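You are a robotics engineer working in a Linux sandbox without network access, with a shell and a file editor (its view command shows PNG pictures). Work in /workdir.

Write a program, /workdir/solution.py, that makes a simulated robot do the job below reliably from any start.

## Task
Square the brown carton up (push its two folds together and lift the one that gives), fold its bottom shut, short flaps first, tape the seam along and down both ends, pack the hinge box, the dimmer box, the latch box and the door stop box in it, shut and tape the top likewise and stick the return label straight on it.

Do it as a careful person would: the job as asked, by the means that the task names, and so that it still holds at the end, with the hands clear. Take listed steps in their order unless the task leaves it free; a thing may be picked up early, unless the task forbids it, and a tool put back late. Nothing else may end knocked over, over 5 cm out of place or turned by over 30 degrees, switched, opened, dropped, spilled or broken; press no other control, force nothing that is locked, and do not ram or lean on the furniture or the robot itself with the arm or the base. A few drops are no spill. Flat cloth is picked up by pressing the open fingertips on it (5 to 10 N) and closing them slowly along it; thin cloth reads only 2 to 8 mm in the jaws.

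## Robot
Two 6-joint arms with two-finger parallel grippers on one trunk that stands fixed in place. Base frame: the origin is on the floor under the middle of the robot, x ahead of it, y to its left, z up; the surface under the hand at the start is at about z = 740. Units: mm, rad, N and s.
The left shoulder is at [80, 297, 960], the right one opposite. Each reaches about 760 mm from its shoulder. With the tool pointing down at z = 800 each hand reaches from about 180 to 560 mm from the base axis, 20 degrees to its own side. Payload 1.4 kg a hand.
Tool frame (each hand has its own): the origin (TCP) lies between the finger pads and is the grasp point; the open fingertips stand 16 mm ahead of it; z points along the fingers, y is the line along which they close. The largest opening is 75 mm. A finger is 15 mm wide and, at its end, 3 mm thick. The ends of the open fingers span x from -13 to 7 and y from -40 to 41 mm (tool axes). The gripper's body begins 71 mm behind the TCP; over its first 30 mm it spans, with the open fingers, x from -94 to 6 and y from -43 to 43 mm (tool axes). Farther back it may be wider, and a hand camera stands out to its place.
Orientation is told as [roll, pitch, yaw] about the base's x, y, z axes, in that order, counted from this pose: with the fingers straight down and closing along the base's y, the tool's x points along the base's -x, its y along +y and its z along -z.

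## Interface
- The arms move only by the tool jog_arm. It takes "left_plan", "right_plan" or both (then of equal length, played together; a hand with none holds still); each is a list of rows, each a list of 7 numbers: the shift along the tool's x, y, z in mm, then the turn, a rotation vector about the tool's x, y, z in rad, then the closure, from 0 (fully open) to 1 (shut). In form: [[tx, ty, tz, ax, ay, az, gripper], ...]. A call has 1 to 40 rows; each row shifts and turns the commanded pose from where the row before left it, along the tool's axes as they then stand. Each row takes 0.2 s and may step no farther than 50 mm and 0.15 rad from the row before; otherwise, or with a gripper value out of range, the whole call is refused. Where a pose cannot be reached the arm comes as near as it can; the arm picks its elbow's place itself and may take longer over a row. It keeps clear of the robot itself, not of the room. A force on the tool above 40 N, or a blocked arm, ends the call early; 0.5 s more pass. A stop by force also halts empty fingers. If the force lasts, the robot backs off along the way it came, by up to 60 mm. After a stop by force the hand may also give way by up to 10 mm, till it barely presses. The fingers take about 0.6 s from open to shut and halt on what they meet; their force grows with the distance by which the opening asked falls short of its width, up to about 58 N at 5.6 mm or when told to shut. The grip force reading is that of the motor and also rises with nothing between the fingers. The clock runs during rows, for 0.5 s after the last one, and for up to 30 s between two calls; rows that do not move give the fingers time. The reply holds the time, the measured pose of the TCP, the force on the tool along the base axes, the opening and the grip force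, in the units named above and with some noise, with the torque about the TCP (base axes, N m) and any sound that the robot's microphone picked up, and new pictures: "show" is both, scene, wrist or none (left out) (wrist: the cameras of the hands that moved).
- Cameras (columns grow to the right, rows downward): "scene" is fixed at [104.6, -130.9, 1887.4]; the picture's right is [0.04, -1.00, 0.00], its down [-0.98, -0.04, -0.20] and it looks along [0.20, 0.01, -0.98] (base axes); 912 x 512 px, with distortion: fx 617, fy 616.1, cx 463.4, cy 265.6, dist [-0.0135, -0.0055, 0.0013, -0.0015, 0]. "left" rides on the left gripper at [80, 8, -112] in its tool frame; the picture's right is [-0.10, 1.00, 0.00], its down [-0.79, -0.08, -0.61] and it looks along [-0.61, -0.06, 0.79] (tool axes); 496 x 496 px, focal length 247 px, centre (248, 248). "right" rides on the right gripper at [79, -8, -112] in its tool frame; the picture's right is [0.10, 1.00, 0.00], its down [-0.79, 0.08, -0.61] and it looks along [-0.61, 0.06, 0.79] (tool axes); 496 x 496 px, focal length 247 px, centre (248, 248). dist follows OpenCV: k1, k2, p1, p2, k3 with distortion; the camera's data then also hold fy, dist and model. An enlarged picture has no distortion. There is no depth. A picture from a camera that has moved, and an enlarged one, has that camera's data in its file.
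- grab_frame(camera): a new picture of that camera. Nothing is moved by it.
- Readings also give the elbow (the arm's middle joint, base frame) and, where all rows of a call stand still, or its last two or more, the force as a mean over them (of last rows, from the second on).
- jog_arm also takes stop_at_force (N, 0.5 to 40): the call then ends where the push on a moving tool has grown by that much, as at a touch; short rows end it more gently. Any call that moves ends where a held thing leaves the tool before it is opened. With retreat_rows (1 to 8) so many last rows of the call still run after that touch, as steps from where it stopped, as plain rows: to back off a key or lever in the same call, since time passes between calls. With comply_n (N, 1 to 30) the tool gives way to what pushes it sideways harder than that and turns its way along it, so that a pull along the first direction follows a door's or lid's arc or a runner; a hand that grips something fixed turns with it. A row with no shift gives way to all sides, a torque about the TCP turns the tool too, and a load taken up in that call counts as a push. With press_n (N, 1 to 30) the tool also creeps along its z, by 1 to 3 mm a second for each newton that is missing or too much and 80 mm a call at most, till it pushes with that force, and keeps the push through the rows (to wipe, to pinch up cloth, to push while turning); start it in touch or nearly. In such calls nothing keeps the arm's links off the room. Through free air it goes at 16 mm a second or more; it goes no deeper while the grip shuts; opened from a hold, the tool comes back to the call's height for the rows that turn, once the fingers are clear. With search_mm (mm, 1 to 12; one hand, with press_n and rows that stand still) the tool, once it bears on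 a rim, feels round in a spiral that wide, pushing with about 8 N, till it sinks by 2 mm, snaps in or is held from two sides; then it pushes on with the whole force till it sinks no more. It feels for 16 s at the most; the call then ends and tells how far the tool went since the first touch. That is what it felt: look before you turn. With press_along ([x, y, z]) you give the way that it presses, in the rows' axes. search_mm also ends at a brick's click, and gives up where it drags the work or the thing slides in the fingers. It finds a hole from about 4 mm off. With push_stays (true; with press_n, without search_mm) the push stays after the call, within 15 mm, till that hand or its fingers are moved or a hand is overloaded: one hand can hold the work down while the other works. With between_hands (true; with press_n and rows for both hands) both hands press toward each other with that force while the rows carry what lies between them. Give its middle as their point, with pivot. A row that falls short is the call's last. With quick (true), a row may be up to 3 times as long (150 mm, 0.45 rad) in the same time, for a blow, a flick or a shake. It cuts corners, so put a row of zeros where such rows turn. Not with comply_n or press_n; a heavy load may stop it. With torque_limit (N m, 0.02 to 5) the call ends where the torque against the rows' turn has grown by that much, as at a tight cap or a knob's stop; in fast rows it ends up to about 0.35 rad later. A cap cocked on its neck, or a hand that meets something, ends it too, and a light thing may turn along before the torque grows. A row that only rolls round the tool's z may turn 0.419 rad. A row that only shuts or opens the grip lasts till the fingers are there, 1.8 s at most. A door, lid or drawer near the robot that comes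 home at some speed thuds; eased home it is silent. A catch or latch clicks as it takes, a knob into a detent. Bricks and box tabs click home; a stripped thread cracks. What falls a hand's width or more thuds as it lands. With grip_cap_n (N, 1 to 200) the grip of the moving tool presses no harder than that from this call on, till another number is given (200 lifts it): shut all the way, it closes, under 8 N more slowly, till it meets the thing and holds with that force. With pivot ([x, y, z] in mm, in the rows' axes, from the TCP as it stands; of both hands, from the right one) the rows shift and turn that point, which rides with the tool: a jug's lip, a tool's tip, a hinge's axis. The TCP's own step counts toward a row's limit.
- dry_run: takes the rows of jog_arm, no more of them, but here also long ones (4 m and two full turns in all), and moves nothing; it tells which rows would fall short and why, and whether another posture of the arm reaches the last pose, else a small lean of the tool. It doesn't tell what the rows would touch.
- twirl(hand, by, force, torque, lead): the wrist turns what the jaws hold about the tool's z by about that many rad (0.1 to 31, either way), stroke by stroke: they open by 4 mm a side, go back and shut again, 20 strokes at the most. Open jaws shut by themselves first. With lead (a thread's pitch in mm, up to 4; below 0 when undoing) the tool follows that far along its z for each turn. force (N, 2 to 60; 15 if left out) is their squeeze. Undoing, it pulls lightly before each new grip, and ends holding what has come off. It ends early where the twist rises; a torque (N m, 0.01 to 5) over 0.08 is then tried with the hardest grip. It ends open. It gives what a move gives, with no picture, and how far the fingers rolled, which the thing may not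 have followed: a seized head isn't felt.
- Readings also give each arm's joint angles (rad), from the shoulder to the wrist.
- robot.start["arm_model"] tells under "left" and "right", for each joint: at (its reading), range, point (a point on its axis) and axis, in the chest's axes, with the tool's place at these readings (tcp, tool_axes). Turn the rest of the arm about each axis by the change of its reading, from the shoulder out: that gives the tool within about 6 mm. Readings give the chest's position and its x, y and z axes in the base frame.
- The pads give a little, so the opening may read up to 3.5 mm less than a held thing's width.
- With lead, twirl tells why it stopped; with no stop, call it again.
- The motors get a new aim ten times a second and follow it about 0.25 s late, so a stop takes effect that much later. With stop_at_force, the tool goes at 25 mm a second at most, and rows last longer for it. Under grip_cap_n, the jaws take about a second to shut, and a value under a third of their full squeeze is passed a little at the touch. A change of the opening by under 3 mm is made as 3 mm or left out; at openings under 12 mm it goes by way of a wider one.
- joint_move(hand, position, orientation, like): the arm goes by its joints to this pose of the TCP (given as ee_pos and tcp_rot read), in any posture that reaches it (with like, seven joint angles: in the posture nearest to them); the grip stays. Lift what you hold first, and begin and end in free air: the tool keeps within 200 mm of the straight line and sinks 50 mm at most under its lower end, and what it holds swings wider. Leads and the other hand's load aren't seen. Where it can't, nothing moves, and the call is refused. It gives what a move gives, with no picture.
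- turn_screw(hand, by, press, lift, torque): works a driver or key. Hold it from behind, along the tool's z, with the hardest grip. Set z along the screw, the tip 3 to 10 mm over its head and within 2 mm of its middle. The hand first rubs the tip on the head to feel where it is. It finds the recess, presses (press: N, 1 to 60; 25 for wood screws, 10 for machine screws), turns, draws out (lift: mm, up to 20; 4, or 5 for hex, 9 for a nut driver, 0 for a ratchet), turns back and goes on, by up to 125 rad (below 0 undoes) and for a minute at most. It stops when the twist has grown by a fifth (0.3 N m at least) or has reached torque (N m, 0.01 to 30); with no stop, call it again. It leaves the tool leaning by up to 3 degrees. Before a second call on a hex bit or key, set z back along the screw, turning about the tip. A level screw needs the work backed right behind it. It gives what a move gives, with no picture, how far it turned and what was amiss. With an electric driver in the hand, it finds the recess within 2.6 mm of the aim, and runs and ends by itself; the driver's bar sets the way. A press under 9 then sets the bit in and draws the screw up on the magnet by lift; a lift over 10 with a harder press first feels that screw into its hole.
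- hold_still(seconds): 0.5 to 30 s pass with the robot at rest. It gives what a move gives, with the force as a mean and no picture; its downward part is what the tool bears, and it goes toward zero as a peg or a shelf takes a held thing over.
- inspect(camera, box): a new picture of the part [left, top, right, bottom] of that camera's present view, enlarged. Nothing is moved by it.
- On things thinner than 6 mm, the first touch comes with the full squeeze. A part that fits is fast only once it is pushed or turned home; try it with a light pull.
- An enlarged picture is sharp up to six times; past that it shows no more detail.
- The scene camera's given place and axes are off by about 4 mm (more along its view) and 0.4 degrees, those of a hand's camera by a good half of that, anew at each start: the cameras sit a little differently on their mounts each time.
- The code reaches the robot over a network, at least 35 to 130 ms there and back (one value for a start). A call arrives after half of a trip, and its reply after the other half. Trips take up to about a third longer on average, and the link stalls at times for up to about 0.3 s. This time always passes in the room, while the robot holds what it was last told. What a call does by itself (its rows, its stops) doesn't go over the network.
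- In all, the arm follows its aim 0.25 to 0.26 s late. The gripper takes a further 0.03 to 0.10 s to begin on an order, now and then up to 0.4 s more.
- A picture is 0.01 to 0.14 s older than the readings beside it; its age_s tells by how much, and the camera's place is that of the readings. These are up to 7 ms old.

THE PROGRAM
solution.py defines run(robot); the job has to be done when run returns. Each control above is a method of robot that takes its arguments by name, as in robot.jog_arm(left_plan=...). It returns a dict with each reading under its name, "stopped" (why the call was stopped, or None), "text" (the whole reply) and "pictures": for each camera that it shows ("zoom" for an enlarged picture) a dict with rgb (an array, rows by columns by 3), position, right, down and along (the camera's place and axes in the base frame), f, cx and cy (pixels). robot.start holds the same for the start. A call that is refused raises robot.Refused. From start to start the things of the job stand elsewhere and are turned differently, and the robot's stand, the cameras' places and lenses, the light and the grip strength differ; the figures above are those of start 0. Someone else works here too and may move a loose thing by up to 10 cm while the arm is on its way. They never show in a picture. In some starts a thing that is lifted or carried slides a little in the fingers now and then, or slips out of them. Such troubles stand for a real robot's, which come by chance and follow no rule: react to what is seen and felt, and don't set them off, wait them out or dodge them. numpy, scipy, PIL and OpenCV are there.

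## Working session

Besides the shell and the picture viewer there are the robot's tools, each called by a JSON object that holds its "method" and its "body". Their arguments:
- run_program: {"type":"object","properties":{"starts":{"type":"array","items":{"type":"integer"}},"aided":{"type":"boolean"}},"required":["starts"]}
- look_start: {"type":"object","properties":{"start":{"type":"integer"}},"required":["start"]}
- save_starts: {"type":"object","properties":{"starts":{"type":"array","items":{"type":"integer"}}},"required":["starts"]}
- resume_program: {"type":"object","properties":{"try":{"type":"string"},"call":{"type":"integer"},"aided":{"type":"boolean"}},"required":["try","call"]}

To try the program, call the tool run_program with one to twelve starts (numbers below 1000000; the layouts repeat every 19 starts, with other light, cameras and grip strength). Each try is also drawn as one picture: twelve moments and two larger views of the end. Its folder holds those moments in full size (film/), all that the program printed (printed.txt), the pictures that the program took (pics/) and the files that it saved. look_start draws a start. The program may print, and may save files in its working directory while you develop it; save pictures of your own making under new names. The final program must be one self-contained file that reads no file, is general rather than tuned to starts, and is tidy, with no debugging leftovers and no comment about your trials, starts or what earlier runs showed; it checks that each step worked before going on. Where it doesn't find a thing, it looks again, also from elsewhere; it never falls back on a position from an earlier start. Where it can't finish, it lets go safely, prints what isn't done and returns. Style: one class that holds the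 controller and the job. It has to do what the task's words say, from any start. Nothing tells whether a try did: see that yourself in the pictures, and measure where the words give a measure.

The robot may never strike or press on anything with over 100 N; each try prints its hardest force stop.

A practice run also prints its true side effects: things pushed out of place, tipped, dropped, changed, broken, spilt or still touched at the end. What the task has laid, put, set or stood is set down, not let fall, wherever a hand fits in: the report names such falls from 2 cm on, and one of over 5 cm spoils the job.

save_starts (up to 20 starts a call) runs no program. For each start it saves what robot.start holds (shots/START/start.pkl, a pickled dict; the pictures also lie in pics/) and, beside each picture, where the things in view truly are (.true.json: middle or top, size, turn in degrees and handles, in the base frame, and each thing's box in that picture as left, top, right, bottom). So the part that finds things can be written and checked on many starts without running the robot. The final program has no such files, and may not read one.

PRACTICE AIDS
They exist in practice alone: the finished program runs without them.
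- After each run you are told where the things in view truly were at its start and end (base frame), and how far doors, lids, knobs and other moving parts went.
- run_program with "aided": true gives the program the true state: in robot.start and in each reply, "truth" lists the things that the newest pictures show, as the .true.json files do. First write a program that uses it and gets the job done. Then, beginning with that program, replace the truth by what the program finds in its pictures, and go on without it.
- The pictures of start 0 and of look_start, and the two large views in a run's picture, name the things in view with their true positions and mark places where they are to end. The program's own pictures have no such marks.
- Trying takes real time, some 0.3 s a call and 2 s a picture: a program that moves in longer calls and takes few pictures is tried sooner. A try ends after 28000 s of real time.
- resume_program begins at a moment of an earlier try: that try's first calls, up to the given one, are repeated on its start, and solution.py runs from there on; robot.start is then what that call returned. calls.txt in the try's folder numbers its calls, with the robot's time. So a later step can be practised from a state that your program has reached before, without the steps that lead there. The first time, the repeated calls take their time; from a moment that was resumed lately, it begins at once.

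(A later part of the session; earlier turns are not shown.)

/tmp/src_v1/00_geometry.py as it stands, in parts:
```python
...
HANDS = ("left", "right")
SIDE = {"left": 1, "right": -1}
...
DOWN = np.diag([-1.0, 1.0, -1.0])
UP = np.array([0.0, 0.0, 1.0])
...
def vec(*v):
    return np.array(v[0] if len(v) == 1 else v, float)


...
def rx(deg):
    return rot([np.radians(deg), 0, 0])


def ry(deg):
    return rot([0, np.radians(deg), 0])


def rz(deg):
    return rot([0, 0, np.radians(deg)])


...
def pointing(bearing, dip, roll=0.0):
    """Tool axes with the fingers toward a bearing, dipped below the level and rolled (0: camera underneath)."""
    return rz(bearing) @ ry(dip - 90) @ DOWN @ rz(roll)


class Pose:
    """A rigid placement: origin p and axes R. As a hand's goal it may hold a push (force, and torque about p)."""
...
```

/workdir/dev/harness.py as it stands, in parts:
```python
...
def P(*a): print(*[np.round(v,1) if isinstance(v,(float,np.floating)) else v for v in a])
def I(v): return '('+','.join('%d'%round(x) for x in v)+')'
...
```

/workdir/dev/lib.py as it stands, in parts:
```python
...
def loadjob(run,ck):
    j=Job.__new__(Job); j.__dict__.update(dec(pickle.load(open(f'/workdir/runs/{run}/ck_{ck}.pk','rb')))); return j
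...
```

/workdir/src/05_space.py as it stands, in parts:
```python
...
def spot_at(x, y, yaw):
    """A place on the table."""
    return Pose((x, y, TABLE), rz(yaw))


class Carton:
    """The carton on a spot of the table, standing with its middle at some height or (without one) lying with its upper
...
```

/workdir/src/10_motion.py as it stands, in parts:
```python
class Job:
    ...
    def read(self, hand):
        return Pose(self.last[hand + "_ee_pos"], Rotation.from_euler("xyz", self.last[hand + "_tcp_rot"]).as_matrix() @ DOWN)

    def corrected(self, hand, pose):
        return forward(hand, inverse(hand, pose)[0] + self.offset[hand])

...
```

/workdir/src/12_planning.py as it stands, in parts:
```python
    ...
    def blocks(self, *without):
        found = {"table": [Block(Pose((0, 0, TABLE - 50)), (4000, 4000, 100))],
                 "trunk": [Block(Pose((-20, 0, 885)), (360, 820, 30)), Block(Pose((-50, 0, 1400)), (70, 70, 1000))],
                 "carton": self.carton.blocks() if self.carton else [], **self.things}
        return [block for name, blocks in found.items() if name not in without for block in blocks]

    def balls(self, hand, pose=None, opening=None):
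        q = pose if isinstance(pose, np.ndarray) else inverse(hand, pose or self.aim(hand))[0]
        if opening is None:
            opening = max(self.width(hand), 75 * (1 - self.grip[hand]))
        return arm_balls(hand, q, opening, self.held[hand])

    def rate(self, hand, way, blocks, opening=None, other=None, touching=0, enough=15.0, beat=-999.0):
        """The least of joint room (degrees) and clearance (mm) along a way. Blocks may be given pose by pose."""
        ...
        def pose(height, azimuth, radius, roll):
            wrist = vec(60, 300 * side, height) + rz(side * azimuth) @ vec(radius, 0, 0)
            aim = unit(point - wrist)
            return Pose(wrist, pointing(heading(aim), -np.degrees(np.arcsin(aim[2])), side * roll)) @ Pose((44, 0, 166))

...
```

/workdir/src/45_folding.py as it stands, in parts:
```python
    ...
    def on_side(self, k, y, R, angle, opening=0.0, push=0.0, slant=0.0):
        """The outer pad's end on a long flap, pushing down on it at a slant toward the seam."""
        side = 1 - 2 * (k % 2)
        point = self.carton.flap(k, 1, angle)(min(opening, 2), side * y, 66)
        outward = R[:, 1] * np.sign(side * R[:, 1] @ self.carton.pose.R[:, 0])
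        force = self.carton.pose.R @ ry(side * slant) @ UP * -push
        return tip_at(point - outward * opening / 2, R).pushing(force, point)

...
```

```bash
cd /workdir && cat src/60_packing.py src/70_label.py dev/e17.py dev/x_aided.py dev/harness.py dev/b.py dev/mock.py
```

```text
    # ---- the boxes

    def grasps(self, name, tilts, leans=(0,), shifts=(0, 12, -12, 22, -22)):
        """Poses of the tool across a box, in the box's axes."""
        height = self.things[name][0].size[2]
        return [Pose(R=rz(turn)) @ Pose((shift, 0, max(20.5 - height / 2, height / 2 - 10) + abs(lean) / 4), rx(lean) @ pointing(0, 90 + tilt))
                for lean, shift, tilt, turn in product(leans, shifts, tilts, (0, 180))]

    def grip_room(self, name, place, grasp, blocks, beat=-999.0):
        pose = place @ grasp
        return self.rate("left", [pose, pose + 30 * UP, pose + 60 * UP], blocks, self.things[name][0].size[1] + 14, enough=6, beat=beat)

    def any_grasp(self, name, more=()):
        box, blocks = self.things[name][0], self.blocks("table", name) + list(more)
        grasps = self.grasps(name, (-15, -30, 0, -42, 15, -52, 30), (0, 14, -14))
        return self.best(grasps, lambda grasp, beat: self.grip_room(name, box.pose, grasp, blocks, beat), 5)

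    def take_box(self, name, grasp):
        """Grip a box and lift it. Returns False if it no longer lies where it was seen."""
        opening = self.things[name][0].size[1] + 16
        self.travel("left", self.things[name][0].pose @ grasp + 60 * UP, opening)
        if self.find_box(name) > 8:
            return False
        box = self.things[name][0]
        goal = box.pose @ grasp
        goal += self.settle(within=1.5, left=goal + 36 * UP)["left"]
        self.go("left", goal, speed=50, rest=1)
        self.jaws("left", 0, rest=6, grip_cap_n=22)
        self.need(abs(self.width("left") + 1 - box.size[1]) < 6, "the %s was missed" % name)
        self.held["left"] = placed(grasp.inv(), Block(Pose(), box.size).balls(14))
        self.load["left"] = (2.0, grasp.inv().p)
        self.need(self.go("left", goal + 60 * UP, speed=80), "the %s slipped out" % name)
        return True

    def put_box(self, name, grasp, way):
        """Carry the held box along a way, set it down at its end and go back."""
        box = self.things[name][0]
        self.travel("left", way[0], blocks=self.blocks(name), speed=170)
        trim = self.settle(within=2, left=way[0])["left"]
        for pose in way[1:-1]:
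            self.need(self.go("left", pose + trim, speed=80, rest=1), "the %s slipped out" % name)
            self.on_track("left", within=16)
            trim += np.clip(0.7 * (pose.p - self.at("left").p), -4, 4)
        self.go("left", way[-1] + trim, speed=40)
        self.load["left"] = self.held["left"] = None
        self.go("left", way[-1] + trim * (1, 1, 0), rest=2)
        self.note("put", self.at("left").p - way[-1].p)
        self.jaws("left", box.size[1] + 7, grip_cap_n=200)
        box.pose = way[-1] @ grasp.inv()
        self.go("left", way[-2::-1], speed=90)

    def rake(self, name):
        """Draw a box that is out of reach nearer, with the fingertips over its far edge."""
        box = self.things[name][0]
        outward = unit((box.pose.p - (60, 300, 0)) * (1, 1, 0))
        across = box.pose.R[:, 1] * np.sign(box.pose.R[:, 1] @ outward)
        edge = box.pose.p + across * box.size[1] / 2 + UP * box.size[2] / 2

        def way(over, dip, roll):
            R = pointing(heading(outward + across), dip, roll)
            hook = Pose(edge + R[:, 2] * (over - 16) + UP * 6 / cos(dip), R)
            return [hook + 25 * UP, hook, hook - 100 * unit(outward + across)]

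        above, hook, drawn = way(*self.choose("left", way, product((16, 10), (55, 45, 38, 32), (0, 45, -45, 90, -90)), self.blocks(name), 0,
                                              touching=30, enough=4, what="the " + name))
        self.travel("left", above, 0)
        self.go("left", [hook, hook.pushing(-2 * UP), drawn.pushing(-2 * UP - outward), drawn + 40 * UP], speed=45)
        box.pose += drawn.p - hook.p

    def shift_box(self, name):
        """Move a box to a free place near the left arm."""
        grasp, room = self.any_grasp(name)
        if room < 1:
            return self.rake(name)
        box, blocks = self.things[name][0], self.blocks("table", name) + self.zone
        balls = Block(Pose(), box.size).balls(14)

        def rating(place, beat):
            worst = min((distance(placed(place, balls), blocks) - 20) / 3, self.on_table(place.p) - 55)
            return worst if worst <= beat else min(worst, self.grip_room(name, place, grasp, blocks, beat))

        turn = heading(grasp.R[:, 1]) - 90
        places = [Pose(vec(60, 300, box.pose.p[2]) + rz(azimuth) @ vec(radius, 0, 0), rz(azimuth - turn + skew)) for skew, radius, azimuth in
                  product((0, 40, -40, 80, -80), (350, 380, 320, 410, 290, 440, 470), sorted(range(-30, 61, 5), key=lambda a: abs(a - 10)))]
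        place, room = self.best(places, rating, 5)
        self.need(room > 0, "there is no free place for the %s" % name)
        if self.take_box(name, grasp):
            self.put_box(name, grasp, [place @ grasp + up * UP for up in (60, 10, 0)])

    def way_in(self, name, grasp, across, along):
        """The way down between the flaps to a place on the carton's floor."""
        size, carton = self.things[name][0].size, self.carton.pose
        place = carton @ Pose((across * (size[1] / 2 + 6), along, size[2] / 2 + Carton.BOARD / 2 - Carton.SHORT), rz(-heading(grasp.R[:, 1])))
        down = place @ grasp
        tilt = np.degrees(np.arcsin(down.R[:, 2] @ carton.R[:, 1]))
        way = []
        for up, steepest in ((215, -22), (160, -22), (105, -8), (50, 90)):
            now = min(tilt, steepest)
            y = np.interp(now, (-45, -25, -5, 5, 15, 25), (-70, -45, -15, 0, 20, 45))
            way.append(carton @ Pose((0, y, down.p[2] - carton.p[2] + up), pointing(-90, 90 + now)))
        return way + [down + 46 * UP, down + 12 * UP, down]

    def pack(self, name, across, first):
        """Put a box into a row: at the left end if it is the row's first, else at the right end."""
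        box = self.things[name][0]
        along = box.size[0] / 2 - 6 if first else box.size[0] / 2 - 114
        around, inside = self.blocks("table", name), self.blocks("table", "carton", name) + self.carton.blocks()[:8]

        def rating(grasp, beat):
            worst = self.grip_room(name, box.pose, grasp, around, beat)
            if worst <= beat:
                return worst
            return min(worst, 3 + self.rate("left", self.way_in(name, grasp, across, along), inside, box.size[1], beat=beat - 3))

        grasp, room = self.best(self.grasps(name, (8, 14, 2, 20) if first else (-28, -22, -35, -15, -42)), rating, 4)
        self.note("pack", name, room, grasp.p)
        if room < 0.5:
            self.shift_box(name)
        elif self.take_box(name, grasp):
            self.put_box(name, grasp, self.way_in(name, grasp, across, along))

    # ---- the label

    def stick_label(self):
        """Take the label by its free end, lay it on the near flap, and wipe it down with the other hand."""
        top = self.carton.pose @ Pose((-42, 0, Carton.HALF[2]), rz(-90))
        blocks = self.blocks("feeder")

        def way(dip, bearing, roll, lift):
            grasp = Pose((-52, 0, 0), pointing(bearing, dip, roll))
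            laid = top @ Pose((-19, 0, 0), ry(lift)) @ Pose((19, 0, 33 * sin(dip))) @ grasp
            return [(self.label @ grasp).ahead(-35), self.label @ grasp, self.label @ (grasp + (-25, 0, 70)), laid + 70 * UP, laid]

        options = sorted(product((20, 26, 32, 40), (0, 15, -15, 30, -30), (90, -90), (5, 15, 25)), key=lambda o: o[0] + abs(o[1]) + o[3] / 2)
        before, grasp, lifted, above, laid = way(*self.choose("right", way, options, blocks, 24, touching=45, enough=4, what="the label"))
        self.travel("right", before, 24)
        self.settle(within=1.5, right=grasp + 2 * UP)
        self.jaws("right", 0, grip_cap_n=200)
        self.go("right", [grasp.toward(lifted, 0.3), lifted], speed=40)
        self.held["right"] = chain((0, 0, 30, 30), (0, 0, 80, 38), 3)
        self.travel("right", above, speed=150)
        self.held["right"] = None
        self.note("above")
        self.settle(within=1.5, right=laid + 55 * UP)
        self.note("hover")
        self.go("right", laid + 25 * UP, speed=30, rest=1)
        self.note("half")
        self.go("right", laid, speed=30, rest=1)
        self.note("laid")

        def tip(bearing, dip, x, y, force=0.0):
            pose = tip_at(top(x, y, 3), pointing(bearing, dip))
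            return pose.pushing(-force * UP, pose(0, 0, 16))

        style = self.choose("left", lambda *o: [tip(*o, 30, 0) + 40 * UP, tip(*o, 30, 0), tip(*o, 0, 0)], product((-80, -95, -60, -110), (50, 40, 60)),
                            self.blocks("carton"), 0, self.balls("right"), enough=10, what="pressing the label")
        self.travel("left", tip(*style, 30, 0) + 40 * UP, 0)
        self.go("left", [tip(*style, 30, 0), tip(*style, 30, 0, 7)], speed=50, rest=3)
        self.note("pressed")
        self.jaws("right", 10)
        self.note("opened")
        self.go("right", [laid.ahead(-40), laid.ahead(-40) + 60 * UP], speed=40)
        self.note("away")
        self.watch("right", top.p)
        for x in (0, -38):
            self.go("left", tip(*style, x, 0, 7), speed=30, rest=3)
            self.note("wipe")
        self.go("left", [tip(*style, -38, 0), tip(*style, -38, 0) + 40 * UP], speed=60)
def look(s):
    for h in HANDS: s.watch(h,s.carton.pose.p)
    s.find_carton()
def shut(s):
    look(s); s.take_ends(s.fold_spot); s.tuck('left',0); s.tuck('right',1)
    for h in HANDS: s.let_go(h,62,110)
    look(s); s.check('short%d'%s.flipped); s.fold_sides(s.tape_spot); s.check('shut%d'%s.flipped)
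    s.take_gun(Gun.BACKHAND); s.tape(); s.lay_gun(s.rest); look(s); s.check('taped%d'%s.flipped)
def run(robot):
    s=Aided(robot); s.verbose=1; s.find_all(); s.plan_spots(); P(*[I([*p.p[:2],p.yaw()]) for p in (s.fold_spot,s.tape_spot,s.pack_spot)])
    s.square_up(); look(s); s.check('sq')
    s.rest=s.gun_rest(); s.take_gun(Gun.FOREHAND); s.lay_gun(s.rest)
    s.stand_up(Pose(s.fold_spot.p,s.carton.spot.R),Carton.ON_FLAPS); s.check('stand')
    shut(s)
    s.topple(s.pack_spot@Pose((35,0,0))); s.flipped=True; look(s); s.check('lying')
    s.stand_up(s.pack_spot,Carton.ON_BOTTOM); look(s); s.check('up')
    for across,first in ((1,1),(-1,1),(1,0),(-1,0)):
        for i in range(4):
            out=[n for n in BOXES if np.abs(s.carton.pose.inv()(s.things[n][0].pose.p)/Carton.HALF).max()>1]
            if i==0: n=min(out,key=lambda n:norm(s.things[n][0].pose.p-(60,300,760)))
            if n not in out: break
            s.pack(n,across,first); s.find_box(n)
    s.check('packed'); shut(s)
    s.take_gun(Gun.FOREHAND); s.lay_gun(s.gun_home); s.check('home')
    s.stick_label(); look(s)
class Aided(Dev):
    flipped=False
    def sense(s,point,r,cams=('scene','left','right')):
        T={}
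        for v in s.views_of(vec(point),r,cams): T.update({t['name'].replace('brown carton ',''):t for t in v.truth or []})
        return T
    def true_carton(s,T):
        c=s.carton; K={'left':0,'right':1,'back':3 if s.flipped else 2,'front':2 if s.flipped else 3}; T=dict(T); up,lo=c.upper.copy(),c.lower.copy(); sq=c.square
        if 'brown carton' in T: T['front wall']=T['brown carton']
        for n,t in T.items():
            w=n.split()
            if n in('left wall','right wall','back wall'): sq=t['now'] if (w[0]!='back')!=s.flipped else 180-t['now']
            if w[-1]=='flap': (up if (w[1]=='bottom')!=s.flipped else lo)[K[w[0]]]=t['now']
        def res(x):
            m=Carton(spot_at(*x),c.height,sq,up,lo); r=[(x[2]-c.spot.yaw())*.01]
            for n,t in T.items():
                w=n.split()
                if w[-1]=='wall': r+=list(m.wall(K[w[0]])[0].p-t['centre'])
                if w[-1]=='flap': r+=list(m.flap(K[w[0]],1 if (w[1]=='bottom')!=s.flipped else -1)(0,0,42.5)-t['centre'])
            return r
        o=least_squares(res,[*c.spot.p[:2],c.spot.yaw()]); return Carton(spot_at(*o.x),c.height,sq,up,lo),np.abs(o.fun).max()
    def find_carton(s,*a):
        T=s.sense(s.carton.pose.p,260)
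        if MOCK: return 0
        c,bad=s.true_carton(T); d=s.carton.spot.inv()@c.spot; s.carton=c
        P(' carton',I([*c.spot.p[:2],c.spot.yaw()]),'d',I([*d.p[:2],d.yaw()]),'sq%d'%c.square,I(c.upper),I(c.lower),'bad%d'%bad,'#%d'%s.robot.n); s.need(bad<12,'carton lies otherwise')
        return norm(d.p)
    def find_gun(s):
        T=s.sense(s.gun(-120,40,0),220)
        if MOCK or 'red tape gun' not in T: return 0
        g=gun_frame(T); d=norm(g.p-s.gun.p); s.gun=g; s.things['gun']=Gun.blocks(g); P(' gun moved',d); return d
    def find_box(s,n):
        b=s.things[n][0]; T=s.sense(b.pose.p,150,('scene','left'))
        if MOCK or n not in T: return 0
        t=T[n]; p=Pose(t['centre'],rz(b.pose.yaw()+wrap(t['yaw']-b.pose.yaw(),180))); d=norm(p.p-b.pose.p); b.pose=p; P(' box moved',d,t['tilt']); return d
    def find_held_gun(s):
        s.find_carton(); s.sense((s.at('right')@s.hold.inv())(-90,40,0),160)
        s.hold=s.hold@Pose(R=ry(-4.3))
    def find_all(s,views=None):
        T={}
        for v in views or [s.look(c) for c in ('left','right','scene')]: T.update({t['name'].replace('brown carton ',''):t for t in v.truth or []})
        for n in BOXES: s.things[n]=[Block(Pose(T[n]['centre'],rz(T[n]['yaw'])),BOXES[n])]
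        s.gun=s.gun_home=gun_frame(T); s.things['gun']=Gun.blocks(s.gun)
        t=T['return label']; s.label=Pose(t['centre'],rz(t['yaw']+90)); s.things['feeder']=[Block(s.label@Pose((26,0,-37.5)),(118,120,75)),Block(s.label,(114,76,2))]
        t=T.get('leaflet',dict(centre=(708,42),yaw=-89)); L=spot_at(*t['centre'][:2],t['yaw']+90)@Pose((-96,0,0),ry(26.8)); s.things['leaflet']=[Block(L@Pose((20,0,148)),(40,420,297))]
        s.carton=Carton(flat_frame(T),None,2)
        pts=np.vstack([b.corners() for b in s.blocks('table','trunk')]+[(300,560,0),(600,560,0)])[:,:2]; s.table=cv2.convexHull(pts.astype(np.float32))

import contextlib,json,pickle,base64,zlib,time,traceback
from PIL import Image
np.set_printoptions(precision=1,suppress=True,linewidth=200)
MOCK=False
class Counter:
    def __init__(s,robot,n): s.__dict__.update(r=robot,n=n,start=robot.start,Refused=robot.Refused,truth=robot.start.get('truth'),log=open('log.txt','w'))
    def __getattr__(s,k):
        f=getattr(s.r,k)
        def g(**kw):
            r=f(**kw); s.n+=1
            if r.get('truth'): s.truth=r['truth']
            s.log.write('#%d %s %s | %s\n'%(s.n,k,{a:(len(b) if a.endswith('plan') else b) for a,b in kw.items()},r['text'].replace('\n',' ')[:1500])); s.log.flush()
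            if r.get('stopped'): print('  [%d] STOP'%s.n,r['stopped'][:90])
            if 'out of reach' in r['text']: print('  [%d] SHORT'%s.n,r['text'].split('out of reach')[1][:140])
            return r
        return g
def P(*a): print(*[np.round(v,1) if isinstance(v,(float,np.floating)) else v for v in a])
def I(v): return '('+','.join('%d'%round(x) for x in v)+')'
class Dev(Job):
    def __init__(s,robot):
        s.views=0
        if STATE:
            d=pickle.loads(zlib.decompress(base64.b64decode(STATE)))
            s.__dict__.update(dec(d)); s.robot=Counter(robot,s.ncall); s.last=dict(s.last,**{k:v for k,v in robot.start.items() if k.startswith(('left_','right_','time'))})
            if 'goal' not in s.__dict__: s.goal={h:s.corrected(h,s.sent[h]) for h in HANDS}; s.load={h:None for h in HANDS}
            if 'things' not in s.__dict__: s.things={}; s.carton=None; s.held={h:None for h in HANDS}
            if 'scene' not in s.__dict__: s.scene=s.scene0; s.lens={h:View(h,dict(rgb=np.zeros((496,496,3)),right=(1,0,0),down=(0,1,0),along=(0,0,1),position=(0,0,0),f=247,cx=248,cy=248)) for h in HANDS}
            if 'extra' not in s.__dict__: s.extra={h:np.zeros(3) for h in HANDS}; s.point={h:vec(0,0,16) for h in HANDS}
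        else: Job.__init__(s,Counter(robot,0))
    def check(s,name):
        s.ncall=s.robot.n; d={k:v for k,v in s.__dict__.items() if k not in('robot',)}
        d['last']={k:v for k,v in s.last.items() if k not in('pictures','truth')}
        pickle.dump(enc(d),open('ck_%s.pk'%name,'wb')); print('CK',name,'call',s.robot.n,'t=%.0f'%s.last['time'])
    def look(s,camera,box=None):
        v=Job.look(s,camera,box); v.call=s.robot.n; v.arms={h:(s.at(h),s.width(h)) for h in HANDS}
        pickle.dump(enc({k:x for k,x in v.__dict__.items() if k!='rgb'}),open('v%03d.pk'%s.robot.n,'wb')); cv2.imwrite('v%03d.png'%s.robot.n,v.rgb[...,::-1])
        pickle.dump(s.robot.truth,open('t%03d.pk'%s.robot.n,'wb')); v.truth=s.robot.truth
        return v
    def snap(s,name,cam='scene',at=None,r=260):
        box=None
        if at is not None:
            v=s.scene if cam=='scene' else s.look(cam); u=v.project(vec(at)); k=r*v.f[0]/norm(vec(at)-v.pose.p); h=vec(k*v.size[0]/v.size[1],k); h=h/max(1,(2*h/v.size).max())
            u=np.clip(u,h,v.size-h); box=[*(u-h),*(u+h)]
        v=s.look(cam,box); Image.fromarray(v.rgb).save(name+'.png'); return v
    def note(s,*a):
        with open('notes.txt','a') as f, contextlib.redirect_stdout(f):
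            s.rep('#%d '%s.robot.n+' '.join(str(np.round(v,1) if not isinstance(v,str) else v) for v in a),end='')
            if getattr(s,'verbose',0): s.snap('n%03d'%s.robot.n,at=s.carton.pose.p); s.ang()
            else: print()
    def choose(s,hand,make,options,blocks,*a,**k):
        t=time.time(); options=list(options); least=k.pop('least',0); o=Job.choose(s,hand,make,options,blocks,*a,least=-999,**k); kk={x:y for x,y in k.items() if x!='what'}; r=s.rate(hand,make(*o),blocks,*a,**kk)
        if r<k.get('enough',15)-3 or MOCK: print('#' if r>=least else '!!',hand,k.get('what'),[round(float(v)) if np.isscalar(v) and not isinstance(v,str) else '.' for v in o],'%.0f (%.1fs)'%(r,time.time()-t))
        if r<least and not MOCK: raise Failed('no room for %s'%k.get('what'))
        return o
    def need(s,*a):
        if not MOCK: Job.need(*a)
    def T(s): return {t['name'].replace('brown carton ',''):t for t in s.robot.truth or []}
    def ang(s,tag=''):
        T=s.T(); c=T.get('brown carton',{})
        print('  ',tag,' '.join('%s=%d'%(''.join(w[0] for w in k.replace('back','B').split()),t['now']) for k,t in sorted(T.items()) if 'now' in t and abs(t['now'])>2 and k not in('back wall',) and not(k=='right wall' and 'left wall' in T)),I(c.get('centre',[])),c.get('yaw'))
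    def rep(s,tag='',hs=HANDS,end='\n'):
        o='%s'%tag
        for h in hs:
            a,c=s.at(h),s.aim(h); o+=' |%s e%s P%s w%.0f'%(h[0],I(a(s.point[h])-c(s.point[h])),I(c.push[:3]),s.width(h))
        print(o,end=end)
    def play(s,plans,**o):
        for h,pl in plans.items():
            m=min(s.room(h,p) for p,g in pl)
            if m<0: print('  !! room',h,round(m,1),'call',s.robot.n+1)
            if m<-8 and not MOCK: raise Failed('out of reach')
        r=Job.play(s,plans,**o)
        with open('k.txt','a') as f:
            for h in plans: f.write(json.dumps([s.robot.n,h,list(inverse(h,s.sent[h])[0]),list(inverse(h,s.read(h))[0]),s.last[h+'_force'],s.last[h+'_ft_torque']])+'\n')
        return r
def enc(o):
    if isinstance(o,Pose): return ('POSE',o.p,o.R,o.push)
    if isinstance(o,(Block,Carton)): return ('OBJ',type(o).__name__,enc(o.__dict__))
    if isinstance(o,View): return ('VIEW',enc({k:v for k,v in o.__dict__.items() if k!='rgb'}))
    if isinstance(o,dict): return {k:enc(v) for k,v in o.items()}
    if isinstance(o,(list,tuple)): return type(o)(enc(v) for v in o)
    return o
def dec(o):
    if isinstance(o,tuple) and o and isinstance(o[0],str) and o[0]=='OBJ':
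        v=object.__new__(globals()[o[1]]); v.__dict__.update(dec(o[2])); return v
    if isinstance(o,tuple) and o and isinstance(o[0],str) and o[0]=='POSE': return Pose(*o[1:])
    if isinstance(o,tuple) and o and isinstance(o[0],str) and o[0]=='VIEW':
        v=View.__new__(View); v.__dict__.update(dec(o[1])); return v
    if isinstance(o,dict): return {k:dec(v) for k,v in o.items()}
    if isinstance(o,(list,tuple)): return type(o)(dec(v) for v in o)
    return o
#!/usr/bin/env python3
"""b.py exp.py [checkpoint.pk]  -> /workdir/solution.py (dev build)"""
import sys,glob,base64,zlib,ast,pickle
src=''.join(open(f).read() for f in sorted(glob.glob('/workdir/src/[0-8]*.py')))
st=base64.b64encode(zlib.compress(open(sys.argv[2],'rb').read())).decode() if len(sys.argv)>2 else ''
out=src+open('/workdir/dev/harness.py').read()+open('/workdir/dev/x_common.py').read()+open('/workdir/dev/x_aided.py').read()+'STATE=%r\n'%st+open(sys.argv[1]).read()
ast.parse(out); open('/workdir/solution.py','w').write(out)
if st: print('resume at call',pickle.load(open(sys.argv[2],'rb'))['ncall'])
if st and '-n' not in sys.argv:
    import subprocess; sys.stdout.flush(); subprocess.run(['python3','/workdir/dev/mock.py']+sys.argv[2:])
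"""kinematic dry run of solution.py: mock.py checkpoint"""
import sys,os,glob,pickle,io,contextlib,traceback
ck=os.path.abspath(sys.argv[1]); os.makedirs('/tmp/mock',exist_ok=True); os.chdir('/tmp/mock')
exec(open('/workdir/solution.py').read())
d=dec(pickle.load(open(ck,'rb'))); truth={}
for f in sorted(glob.glob(os.path.dirname(ck)+'/t[0-9]*.pk')):
    if int(f.split('/t')[-1][:-3])<=d['ncall']: truth.update({t['name']:t for t in pickle.load(open(f,'rb')) or []})
st=pickle.load(open('/workdir/shots/%d/start.pkl'%(int(os.path.dirname(ck).split('start')[-1])%19),'rb'))
class Mock:
    Refused=ValueError
    def __init__(s): s.pose=dict(d['sent']); s.state=dict(d['last'],truth=list(truth.values()),stopped=None,text=''); s.start=dict(s.state)
    def jog_arm(s,**k):
        for h in HANDS:
            for r in k.get(h+'_plan',[]): s.pose[h]=s.pose[h]@Pose(r[:3],rot(r[3:6])); s.state[h+'_grip_width']=max(3,75*(1-r[6]))
            s.state[h+'_ee_pos']=list(s.pose[h].p); s.state[h+'_tcp_rot']=list(Rotation.from_matrix(s.pose[h].R@DOWN).as_euler('xyz'))
        s.state['time']+=.5+.2*max(len(k.get(h+'_plan',[])) for h in HANDS); return dict(s.state)
    def hold_still(s,**k): return dict(s.state)
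    def grab_frame(s,camera): return dict(text='',pictures={camera:st['pictures'][camera]})
    def inspect(s,camera,box): return dict(text='',pictures={'zoom':st['pictures'][camera]})
o=io.StringIO(); m=Mock(); MOCK=True
try:
    with contextlib.redirect_stdout(o): run(m)
except Exception: print(''.join(traceback.format_exc().splitlines(True)[-12:]))
print(''.join(l for l in o.getvalue().splitlines(True) if '!!' in l or l.startswith('#') or '-v' in sys.argv),end='')
print('mock: %.0f s'%(m.state['time']-m.start['time']))
```

View /workdir/start0/pics/000_scene.png

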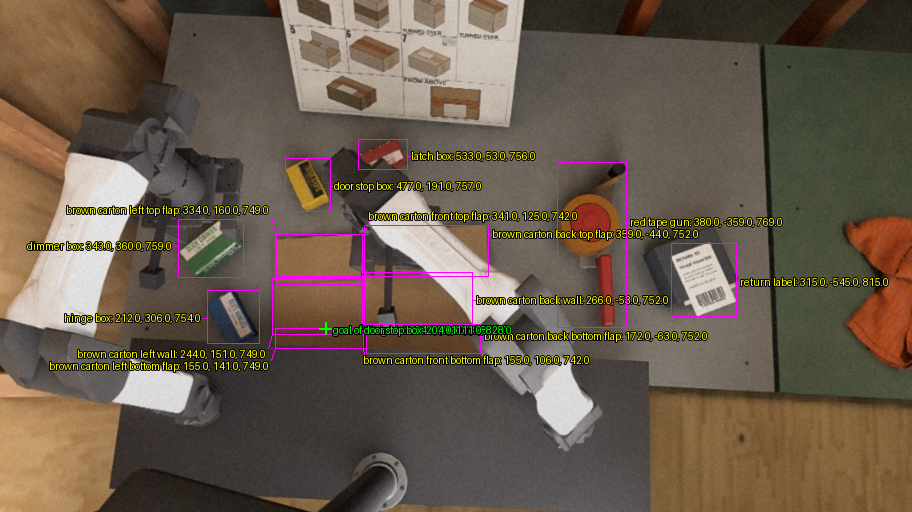

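```bash
cd /workdir && nproc && free -g && cat dev/x_common.py dev/lib.py dev/mont.py && ls runs | tail -70 | tr '\n' ' ' && ls runs/056_start8 | head -50 | tr '\n' ' '
```

```text
2
               total        used        free      shared  buff/cache   available
Mem:               3           0           3           0           0           3
Swap:              0           0           0
def flat_frame(T):
    ins=T['inside']; C=rz(ins['yaw']+90); return Pose(vec(*ins['top'][:2],740)+C@vec(44.5,0,0),C)
def tip(P,R): return Pose(P,R).ahead(-16)
def front_frame(T):
    c=T['brown carton']; return Pose(vec(*c['centre'][:2],740),rz(c['yaw']+90))
def gun_frame(T):
    g=T['red tape gun']; return Pose(g['centre'],rz(g['yaw']))@Pose((141,-52,0))
def lookat(s,h,cam,at,up=(0,0,1)):
    z=unit(vec(at)-vec(cam)); R=axes(z,y=-vec(up)); return Pose(cam,R)@s.mount[h].inv()
def gunR(psi,phi):
    d=vec(cos(psi),sin(psi),0); z=vec(0,0,1)
    u=-z*cos(phi)-d*sin(phi); v=-d*cos(phi)+z*sin(phi)
    return np.column_stack([u,v,np.cross(u,v)])
def clamp(h,K,pitch,gap=0,f=0,t=30):
    s=SIDE[h]; e=vec(cos(pitch),0,-sin(pitch)); n=vec(0,-s,0)
    R=axes(n*cos(t)+e*sin(t),x=n); c=-n*(123.4+gap)
    return (K@Pose(c-R@vec(7,0,16),R)).pushing(K.R@n*f,K(c))
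def true_things(s):
    T=s.T()
    for n,t in T.items():
        if n.endswith('box') or n in('red tape gun',): s.things[n]=[Block(Pose(t['centre'],rz(t['yaw'])),t['size'])]
    if 'return label' in T:
        t=T['return label']; s.things['feeder']=[Block(Pose(t['centre'],rz(t['yaw']+90))@Pose((15,0,-37)),(145,120,76))]
    s.things['card']=[Block(Pose((675,42,873),ry(25)),(10,420,300))]
def true_carton(T):
    g=lambda n:vec(T[n]['centre'])
    return Carton(front_frame(T)@Pose((0,-87*cos(T['left wall']['now']),1.75+87*sin(T['left wall']['now'])),ry(-90)),T['left wall']['now'])
import itertools
def standing(s):
    T={}
    for cam in ('scene','left','right'):
        s.look(cam); T.update(s.T())
        if all(k in T for k in ('left wall','right wall','brown carton','back wall')): break
    g=lambda n:vec(T[n]['centre'])
    if 'left wall' in T and 'right wall' in T: y=g('left wall')-g('right wall'); c=(g('left wall')+g('right wall'))/2; yaw=wrap(heading(y)-90,180)
    else: c=(g('brown carton')+g('back wall'))/2; yaw=wrap(T['brown carton']['yaw']+90,180)
    sq=T['left wall']['now'] if 'left wall' in T else 180-T['back wall']['now']
    s.carton.pose=Pose(c,rz(yaw)); s.carton.square=sq; return s.carton
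def tool(h,yaw,pitch,lean,spin):
    k=SIDE[h]; return rz(-k*yaw)@ry(-pitch)@rx(-k*lean)@DOWN@rz(k*spin)
def true_gun(s):
    for cam in ('scene','right','left'):
        s.look(cam)
        if 'red tape gun' in s.T() and not MOCK: s.gun=gun_frame(s.T()); P('gun',s.gun.p,s.gun.yaw()); break
    s.things.pop('red tape gun',None); s.things['gun']=Gun.blocks(s.gun)
def watch(s,h,at,cams,avoid=None):
    def mk(c,a):
        z=unit(vec(at)-vec(c)); return [Pose(c,axes(z,x=(0,0,1))@rz(a))@s.mount[h].inv()]
    o=s.choose(h,mk,product(cams,range(0,360,20)),s.blocks(),75,avoid,enough=10,what='watch'); s.travel(h,mk(*o)[0],75)
import glob,sys,json
exec(''.join(open(f).read() for f in sorted(glob.glob('/workdir/src/[0-8]*.py')))+open('/workdir/dev/harness.py').read())
def loadview(run,n):
    v=View.__new__(View); v.__dict__.update(dec(pickle.load(open(f'/workdir/runs/{run}/v{n:03d}.pk','rb')))); v.rgb=cv2.imread(f'/workdir/runs/{run}/v{n:03d}.png')[...,::-1].copy(); return v
def loadtruth(run,n): return {t['name'].replace('brown carton ',''):t for t in pickle.load(open(f'/workdir/runs/{run}/t{n:03d}.pk','rb')) or []}
def viewlist(run): return sorted(int(f.split('/v')[-1][:-3]) for f in glob.glob(f'/workdir/runs/{run}/v[0-9]*.pk'))
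def loadjob(run,ck):
    j=Job.__new__(Job); j.__dict__.update(dec(pickle.load(open(f'/workdir/runs/{run}/ck_{ck}.pk','rb')))); return j
def alltruth(s):
    T={}
    for c in ('scene','left','right'):
        for t in json.load(open(f'/workdir/shots/{s%19}/pics/000_{c}.true.json'))['things']: T[t['name'].replace('brown carton ','')]=t
    return T
def poly(im,v,Pts,col=(0,255,255),closed=True,k=1):
    Pts=vec(Pts)
    if closed: Pts=np.vstack([Pts,Pts[:1]])
    for a,b in zip(Pts[:-1],Pts[1:]):
        Q=a+(b-a)*np.linspace(0,1,12)[:,None]; Q=Q[(Q-v.pose.p)@v.pose.R[:,2]>10]
        if len(Q)>1: cv2.polylines(im,[np.round((v.project(Q)*k-.5)*16).astype(np.int32)],False,col,1,cv2.LINE_AA,4)
def rect(v,o,ex,ey,xr,yr,sc,grid=None):
    X,Y=np.meshgrid(np.arange(xr[0],xr[1],1/sc),np.arange(yr[1],yr[0],-1/sc))
    im=v.sample(v.project(vec(o)+X[...,None]*vec(ex)+Y[...,None]*vec(ey)))
    if grid:
        g=im.copy()
        for x in range(int(np.ceil(xr[0]/grid)*grid),int(xr[1]),grid):
            u=int((x-xr[0])*sc); cv2.line(g,(u,0),(u,g.shape[0]),(0,255,255),1); cv2.putText(im,str(x),(u+2,12),0,.35,(255,255,0),1)
        for y in range(int(np.ceil(yr[0]/grid)*grid),int(yr[1]),grid):
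            w=int((yr[1]-y)*sc); cv2.line(g,(0,w),(g.shape[1],w),(0,255,255),1); cv2.putText(im,str(y),(2,w-2),0,.35,(255,255,0),1)
        im=cv2.addWeighted(im,.75,g,.25,0)
    return im
def save(im,f='/tmp/m.png'): Image.fromarray(im).save(f)
def tile(ims,cols,w=None):
    if w: ims=[cv2.resize(i,(w,int(i.shape[0]*w/i.shape[1])),interpolation=cv2.INTER_AREA) for i in ims]
    h=max(i.shape[0] for i in ims);w=max(i.shape[1] for i in ims)
    ims=[np.pad(i,((0,h-i.shape[0]),(0,w-i.shape[1]),(0,0))) for i in ims]; ims+=[ims[0]*0]*(-len(ims)%cols)
    save(np.vstack([np.hstack(ims[i:i+cols]) for i in range(0,len(ims),cols)]))
import sys
from PIL import Image,ImageDraw
cols=int(sys.argv[1]); w=int(sys.argv[2]); fs=sys.argv[3:]
ims=[Image.open(f).convert('RGB') for f in fs]
ims=[i.resize((w,int(i.height*w/i.width)),Image.LANCZOS) for i in ims]
rows=[ims[i:i+cols] for i in range(0,len(ims),cols)]
hs=[max(i.height for i in r) for r in rows]
W=Image.new('RGB',(w*cols,sum(hs))); y=0;k=0
for r,h in zip(rows,hs):
    for j,i in enumerate(r):
        W.paste(i,(j*w,y)); d=ImageDraw.Draw(W); t=fs[k].split('/')[-1][:-4]; d.rectangle([j*w,y,j*w+6*len(t)+4,y+12],fill='black'); d.text((j*w+2,y),t,fill='yellow'); k+=1
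    y+=h
W.save('/tmp/m.png')
002_start6 003_start6 004_start6 005_start6 005_start8 006_start18 006_start2 006_start8 007_start8 008_start8 009_start8 010_start8 011_start8 012_start8 013_start8 014_start8 015_start8 016_start8 017_start8 018_start8 019_start8 020_start8 021_start8 022_start8 023_start8 024_start8 025_start8 026_start8 027_start8 028_start8 029_start8 030_start8 031_start8 032_start8 033_start8 034_start8 035_start8 036_start8 037_start8 038_start8 039_start8 040_start8 041_start8 042_start8 043_start8 044_start8 045_start8 046_start8 047_start8 048_start8 049_start8 050_start8 051_start8 052_start8 053_start8 054_start8 055_start8 056_start8 057_start8 058_start8 a.png b.png c.png calls.txt ck_end.pk d.png e.png f.png film film.png k.txt log.txt pics printed.txt solution.py t259.pk t263.pk t266.pk t270.pk t273.pk t275.pk v259.pk v259.png v263.pk v263.png v266.pk v266.png v270.pk v270.png v273.pk v273.png v275.pk v275.png 
```

```bash
cd /workdir && cat > /tmp/k1.py <<'E'
exec(open('/workdir/dev/lib.py').read())
j=loadjob('006_start8','cal'); j.held={h:None for h in HANDS}; j.things={}; j.offset={h:np.zeros(6) for h in HANDS}
j.goal={h:j.corrected(h,j.sent[h]) for h in HANDS}
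A,B=spot_at(425,5,22),spot_at(455,-20,57)
for H in (Carton.ON_FLAPS,Carton.ON_BOTTOM):
  res=[]
  for y,roll,lean,cant in product((-35,-70,0),(0,180),range(-40,46,10),(6,12,18,25)):
    r=[]
    for sp,a in ((A,0),(B,0),(B,90)):
        j.carton=Carton(sp,H,90,(78,78,42,0))
        other=j.balls('left',j.on_side(2,94,j.carton.pose.R@ry(-(42 if a==0 else -10))@pointing(-90,90-36),42 if a==0 else 90),10)
        p=j.on_side(3,y,j.carton.pose.R@ry(-cant)@pointing(90,90-lean,roll),a)
        r.append(j.rate('right',[p],j.blocks('carton'),36,other,enough=50))
    res.append((min(r),y,roll,lean,cant,I(r)))
  for r in sorted(res)[::-1][:14]: P(*r)
  print()
E
python3 /tmp/k1.py
```

```text
22.3 -70 180 0 25 (22,23,33)
16.4 -35 180 10 25 (22,16,27)
16.1 -70 180 -10 25 (16,19,37)
12.6 -70 180 0 18 (22,13,21)
11.1 -70 180 -10 18 (16,11,24)
10.7 0 180 20 25 (20,11,22)
10.5 -70 180 10 25 (28,10,20)
9.4 -35 180 0 25 (16,9,38)
7.1 -70 180 -20 25 (9,7,28)
6.6 -35 180 10 18 (22,7,15)
6.4 -70 180 -10 12 (15,6,14)
5.1 0 180 10 25 (16,5,33)
4.0 -35 180 20 25 (27,4,14)
3.4 -70 180 -10 6 (7,3,4)

27.8 -70 180 10 25 (28,30,38)
22.9 -35 180 20 25 (27,23,31)
22.5 -70 180 0 12 (23,24,29)
22.4 -70 180 0 18 (22,31,39)
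22.3 -70 180 0 25 (22,38,50)
21.7 -35 180 10 18 (22,24,33)
21.6 -35 180 10 25 (22,32,44)
20.7 -70 180 10 18 (28,21,26)
20.4 0 180 20 25 (20,28,38)
19.3 0 180 20 18 (20,19,27)
18.1 -35 180 10 12 (22,18,23)
16.5 0 180 30 25 (25,16,24)
16.1 -70 180 -10 25 (16,19,37)
15.7 -70 180 20 25 (33,16,22)
```

```bash
cd /workdir && cat > /tmp/k2.py <<'E'
exec(open('/workdir/dev/lib.py').read())
j=loadjob('006_start8','cal'); j.held={h:None for h in HANDS}; j.things={}; j.offset={h:np.zeros(6) for h in HANDS}
j.goal={h:j.corrected(h,j.sent[h]) for h in HANDS}
B=spot_at(455,-20,57); j.carton=Carton(B,Carton.ON_FLAPS,90,(90,)*4)
point=vec(-62,0,27); reach = point - (Carton.HALF[0], 0, -Carton.ON_FLAPS)
for spot in (spot_at(405,85,12)@Pose((35,0,0)),spot_at(450,40,20),spot_at(470,20,30)):
  foot = spot @ Pose((-Carton.ON_FLAPS, 0, 0)); arc = [foot @ Pose(ry(tilt) @ reach) for tilt in (50, 90)]
  first=j.carton.pose@Pose(point); high=Pose(np.r_[first.p[:2], arc[0].p[2] + 10], first.R)
  P(first.p,high.p,arc[0].p,arc[1].p)
  for hand in HANDS:
    res=[]; side=SIDE[hand]
    for yaw,cant,lean,roll in product((0,20,-20,40,-40),(42,52,62),range(-15,76,15),(0,180)):
        r=[]
        for axle in (first,high,arc[0]+10*UP,arc[1]):
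            R = axle.R @ ry(yaw)@ rx(-side * cant) @ ry(-lean) @ DOWN
            p=Pose(axle(0,side*Carton.HALF[1],0)-R@vec(0,side*37.5,16),R@rz(roll))
            r.append(j.rate(hand,[p],j.blocks('carton'),75,enough=50))
        res.append((min(r),yaw,cant,lean,roll,I(r)))
    for r in sorted(res)[::-1][:5]: P(hand,*r)
    for r in sorted([r for r in res if r[1]==0])[::-1][:3]: P(hand,*r)
E
python3 /tmp/k2.py
```

```text
[421.2 -72.  902.5] [421.2 -72.  969.9] [333.7  69.8 959.9] [465.6  97.9 890.8]
left 40.9 -40 52 -15 0 (41,41,44,42)
left 32.8 -40 42 -15 0 (33,33,46,50)
left 28.8 -40 62 -15 0 (29,47,32,31)
left 28.3 -20 42 -15 0 (30,30,28,36)
left 27.6 -20 52 -15 0 (34,34,28,34)
left 20.0 0 62 0 0 (20,20,26,26)
left 18.5 0 52 0 0 (18,18,31,36)
left 17.6 0 42 0 0 (18,18,29,35)
right 37.9 20 42 75 0 (38,38,43,50)
right 34.4 20 52 75 0 (34,34,39,50)
right 31.1 20 62 75 0 (31,31,35,48)
right 23.6 0 42 60 0 (24,24,32,49)
right 23.0 0 42 75 0 (24,24,23,32)
right 23.6 0 42 60 0 (24,24,32,49)
right 23.0 0 42 75 0 (24,24,23,32)
right 19.6 0 52 75 0 (21,21,20,27)
[421.2 -72.  902.5] [421.2 -72.  969.9] [348.6   3.1 959.9] [475.4  49.2 890.8]
left 40.9 -40 52 -15 0 (41,41,42,50)
left 33.6 -20 52 -15 0 (34,34,48,42)
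left 32.8 -40 42 -15 0 (33,33,47,50)
left 30.2 -20 62 -15 0 (30,38,37,32)
left 29.5 -20 42 -15 0 (30,30,44,50)
left 24.7 0 52 -15 0 (25,25,36,32)
left 24.6 0 62 -15 0 (25,25,26,25)
left 24.3 0 42 -15 0 (24,24,30,26)
right 37.9 20 42 75 0 (38,38,40,50)
right 34.4 20 52 75 0 (34,34,38,50)
right 31.1 20 62 75 0 (31,31,35,50)
right 23.6 0 42 60 0 (24,24,32,50)
right 21.2 40 42 75 0 (37,21,50,50)
right 23.6 0 42 60 0 (24,24,32,50)
right 18.8 0 42 75 0 (24,24,19,31)
right 18.0 0 52 60 0 (18,18,29,50)
[421.2 -72.  902.5] [421.2 -72.  969.9] [376.5 -34.  959.9] [493.4  33.5 890.8]
left 40.9 -40 52 -15 0 (41,41,43,46)
left 40.3 40 62 45 180 (50,43,50,40)
left 34.2 40 62 30 180 (50,50,43,34)
left 33.6 -20 52 -15 0 (34,34,50,49)
left 32.9 40 52 45 180 (50,38,50,33)
left 24.7 0 52 -15 0 (25,25,43,37)
left 24.6 0 62 -15 0 (25,25,36,28)
left 24.3 0 42 -15 0 (24,24,46,43)
right 37.9 20 42 75 0 (38,38,49,50)
right 34.4 20 52 75 0 (34,34,48,50)
right 31.1 20 62 75 0 (31,31,47,50)
right 23.9 0 42 75 0 (24,24,27,37)
right 23.6 0 42 60 0 (24,24,43,50)
right 23.9 0 42 75 0 (24,24,27,37)
right 23.6 0 42 60 0 (24,24,43,50)
right 20.5 0 52 75 0 (21,21,27,33)
```

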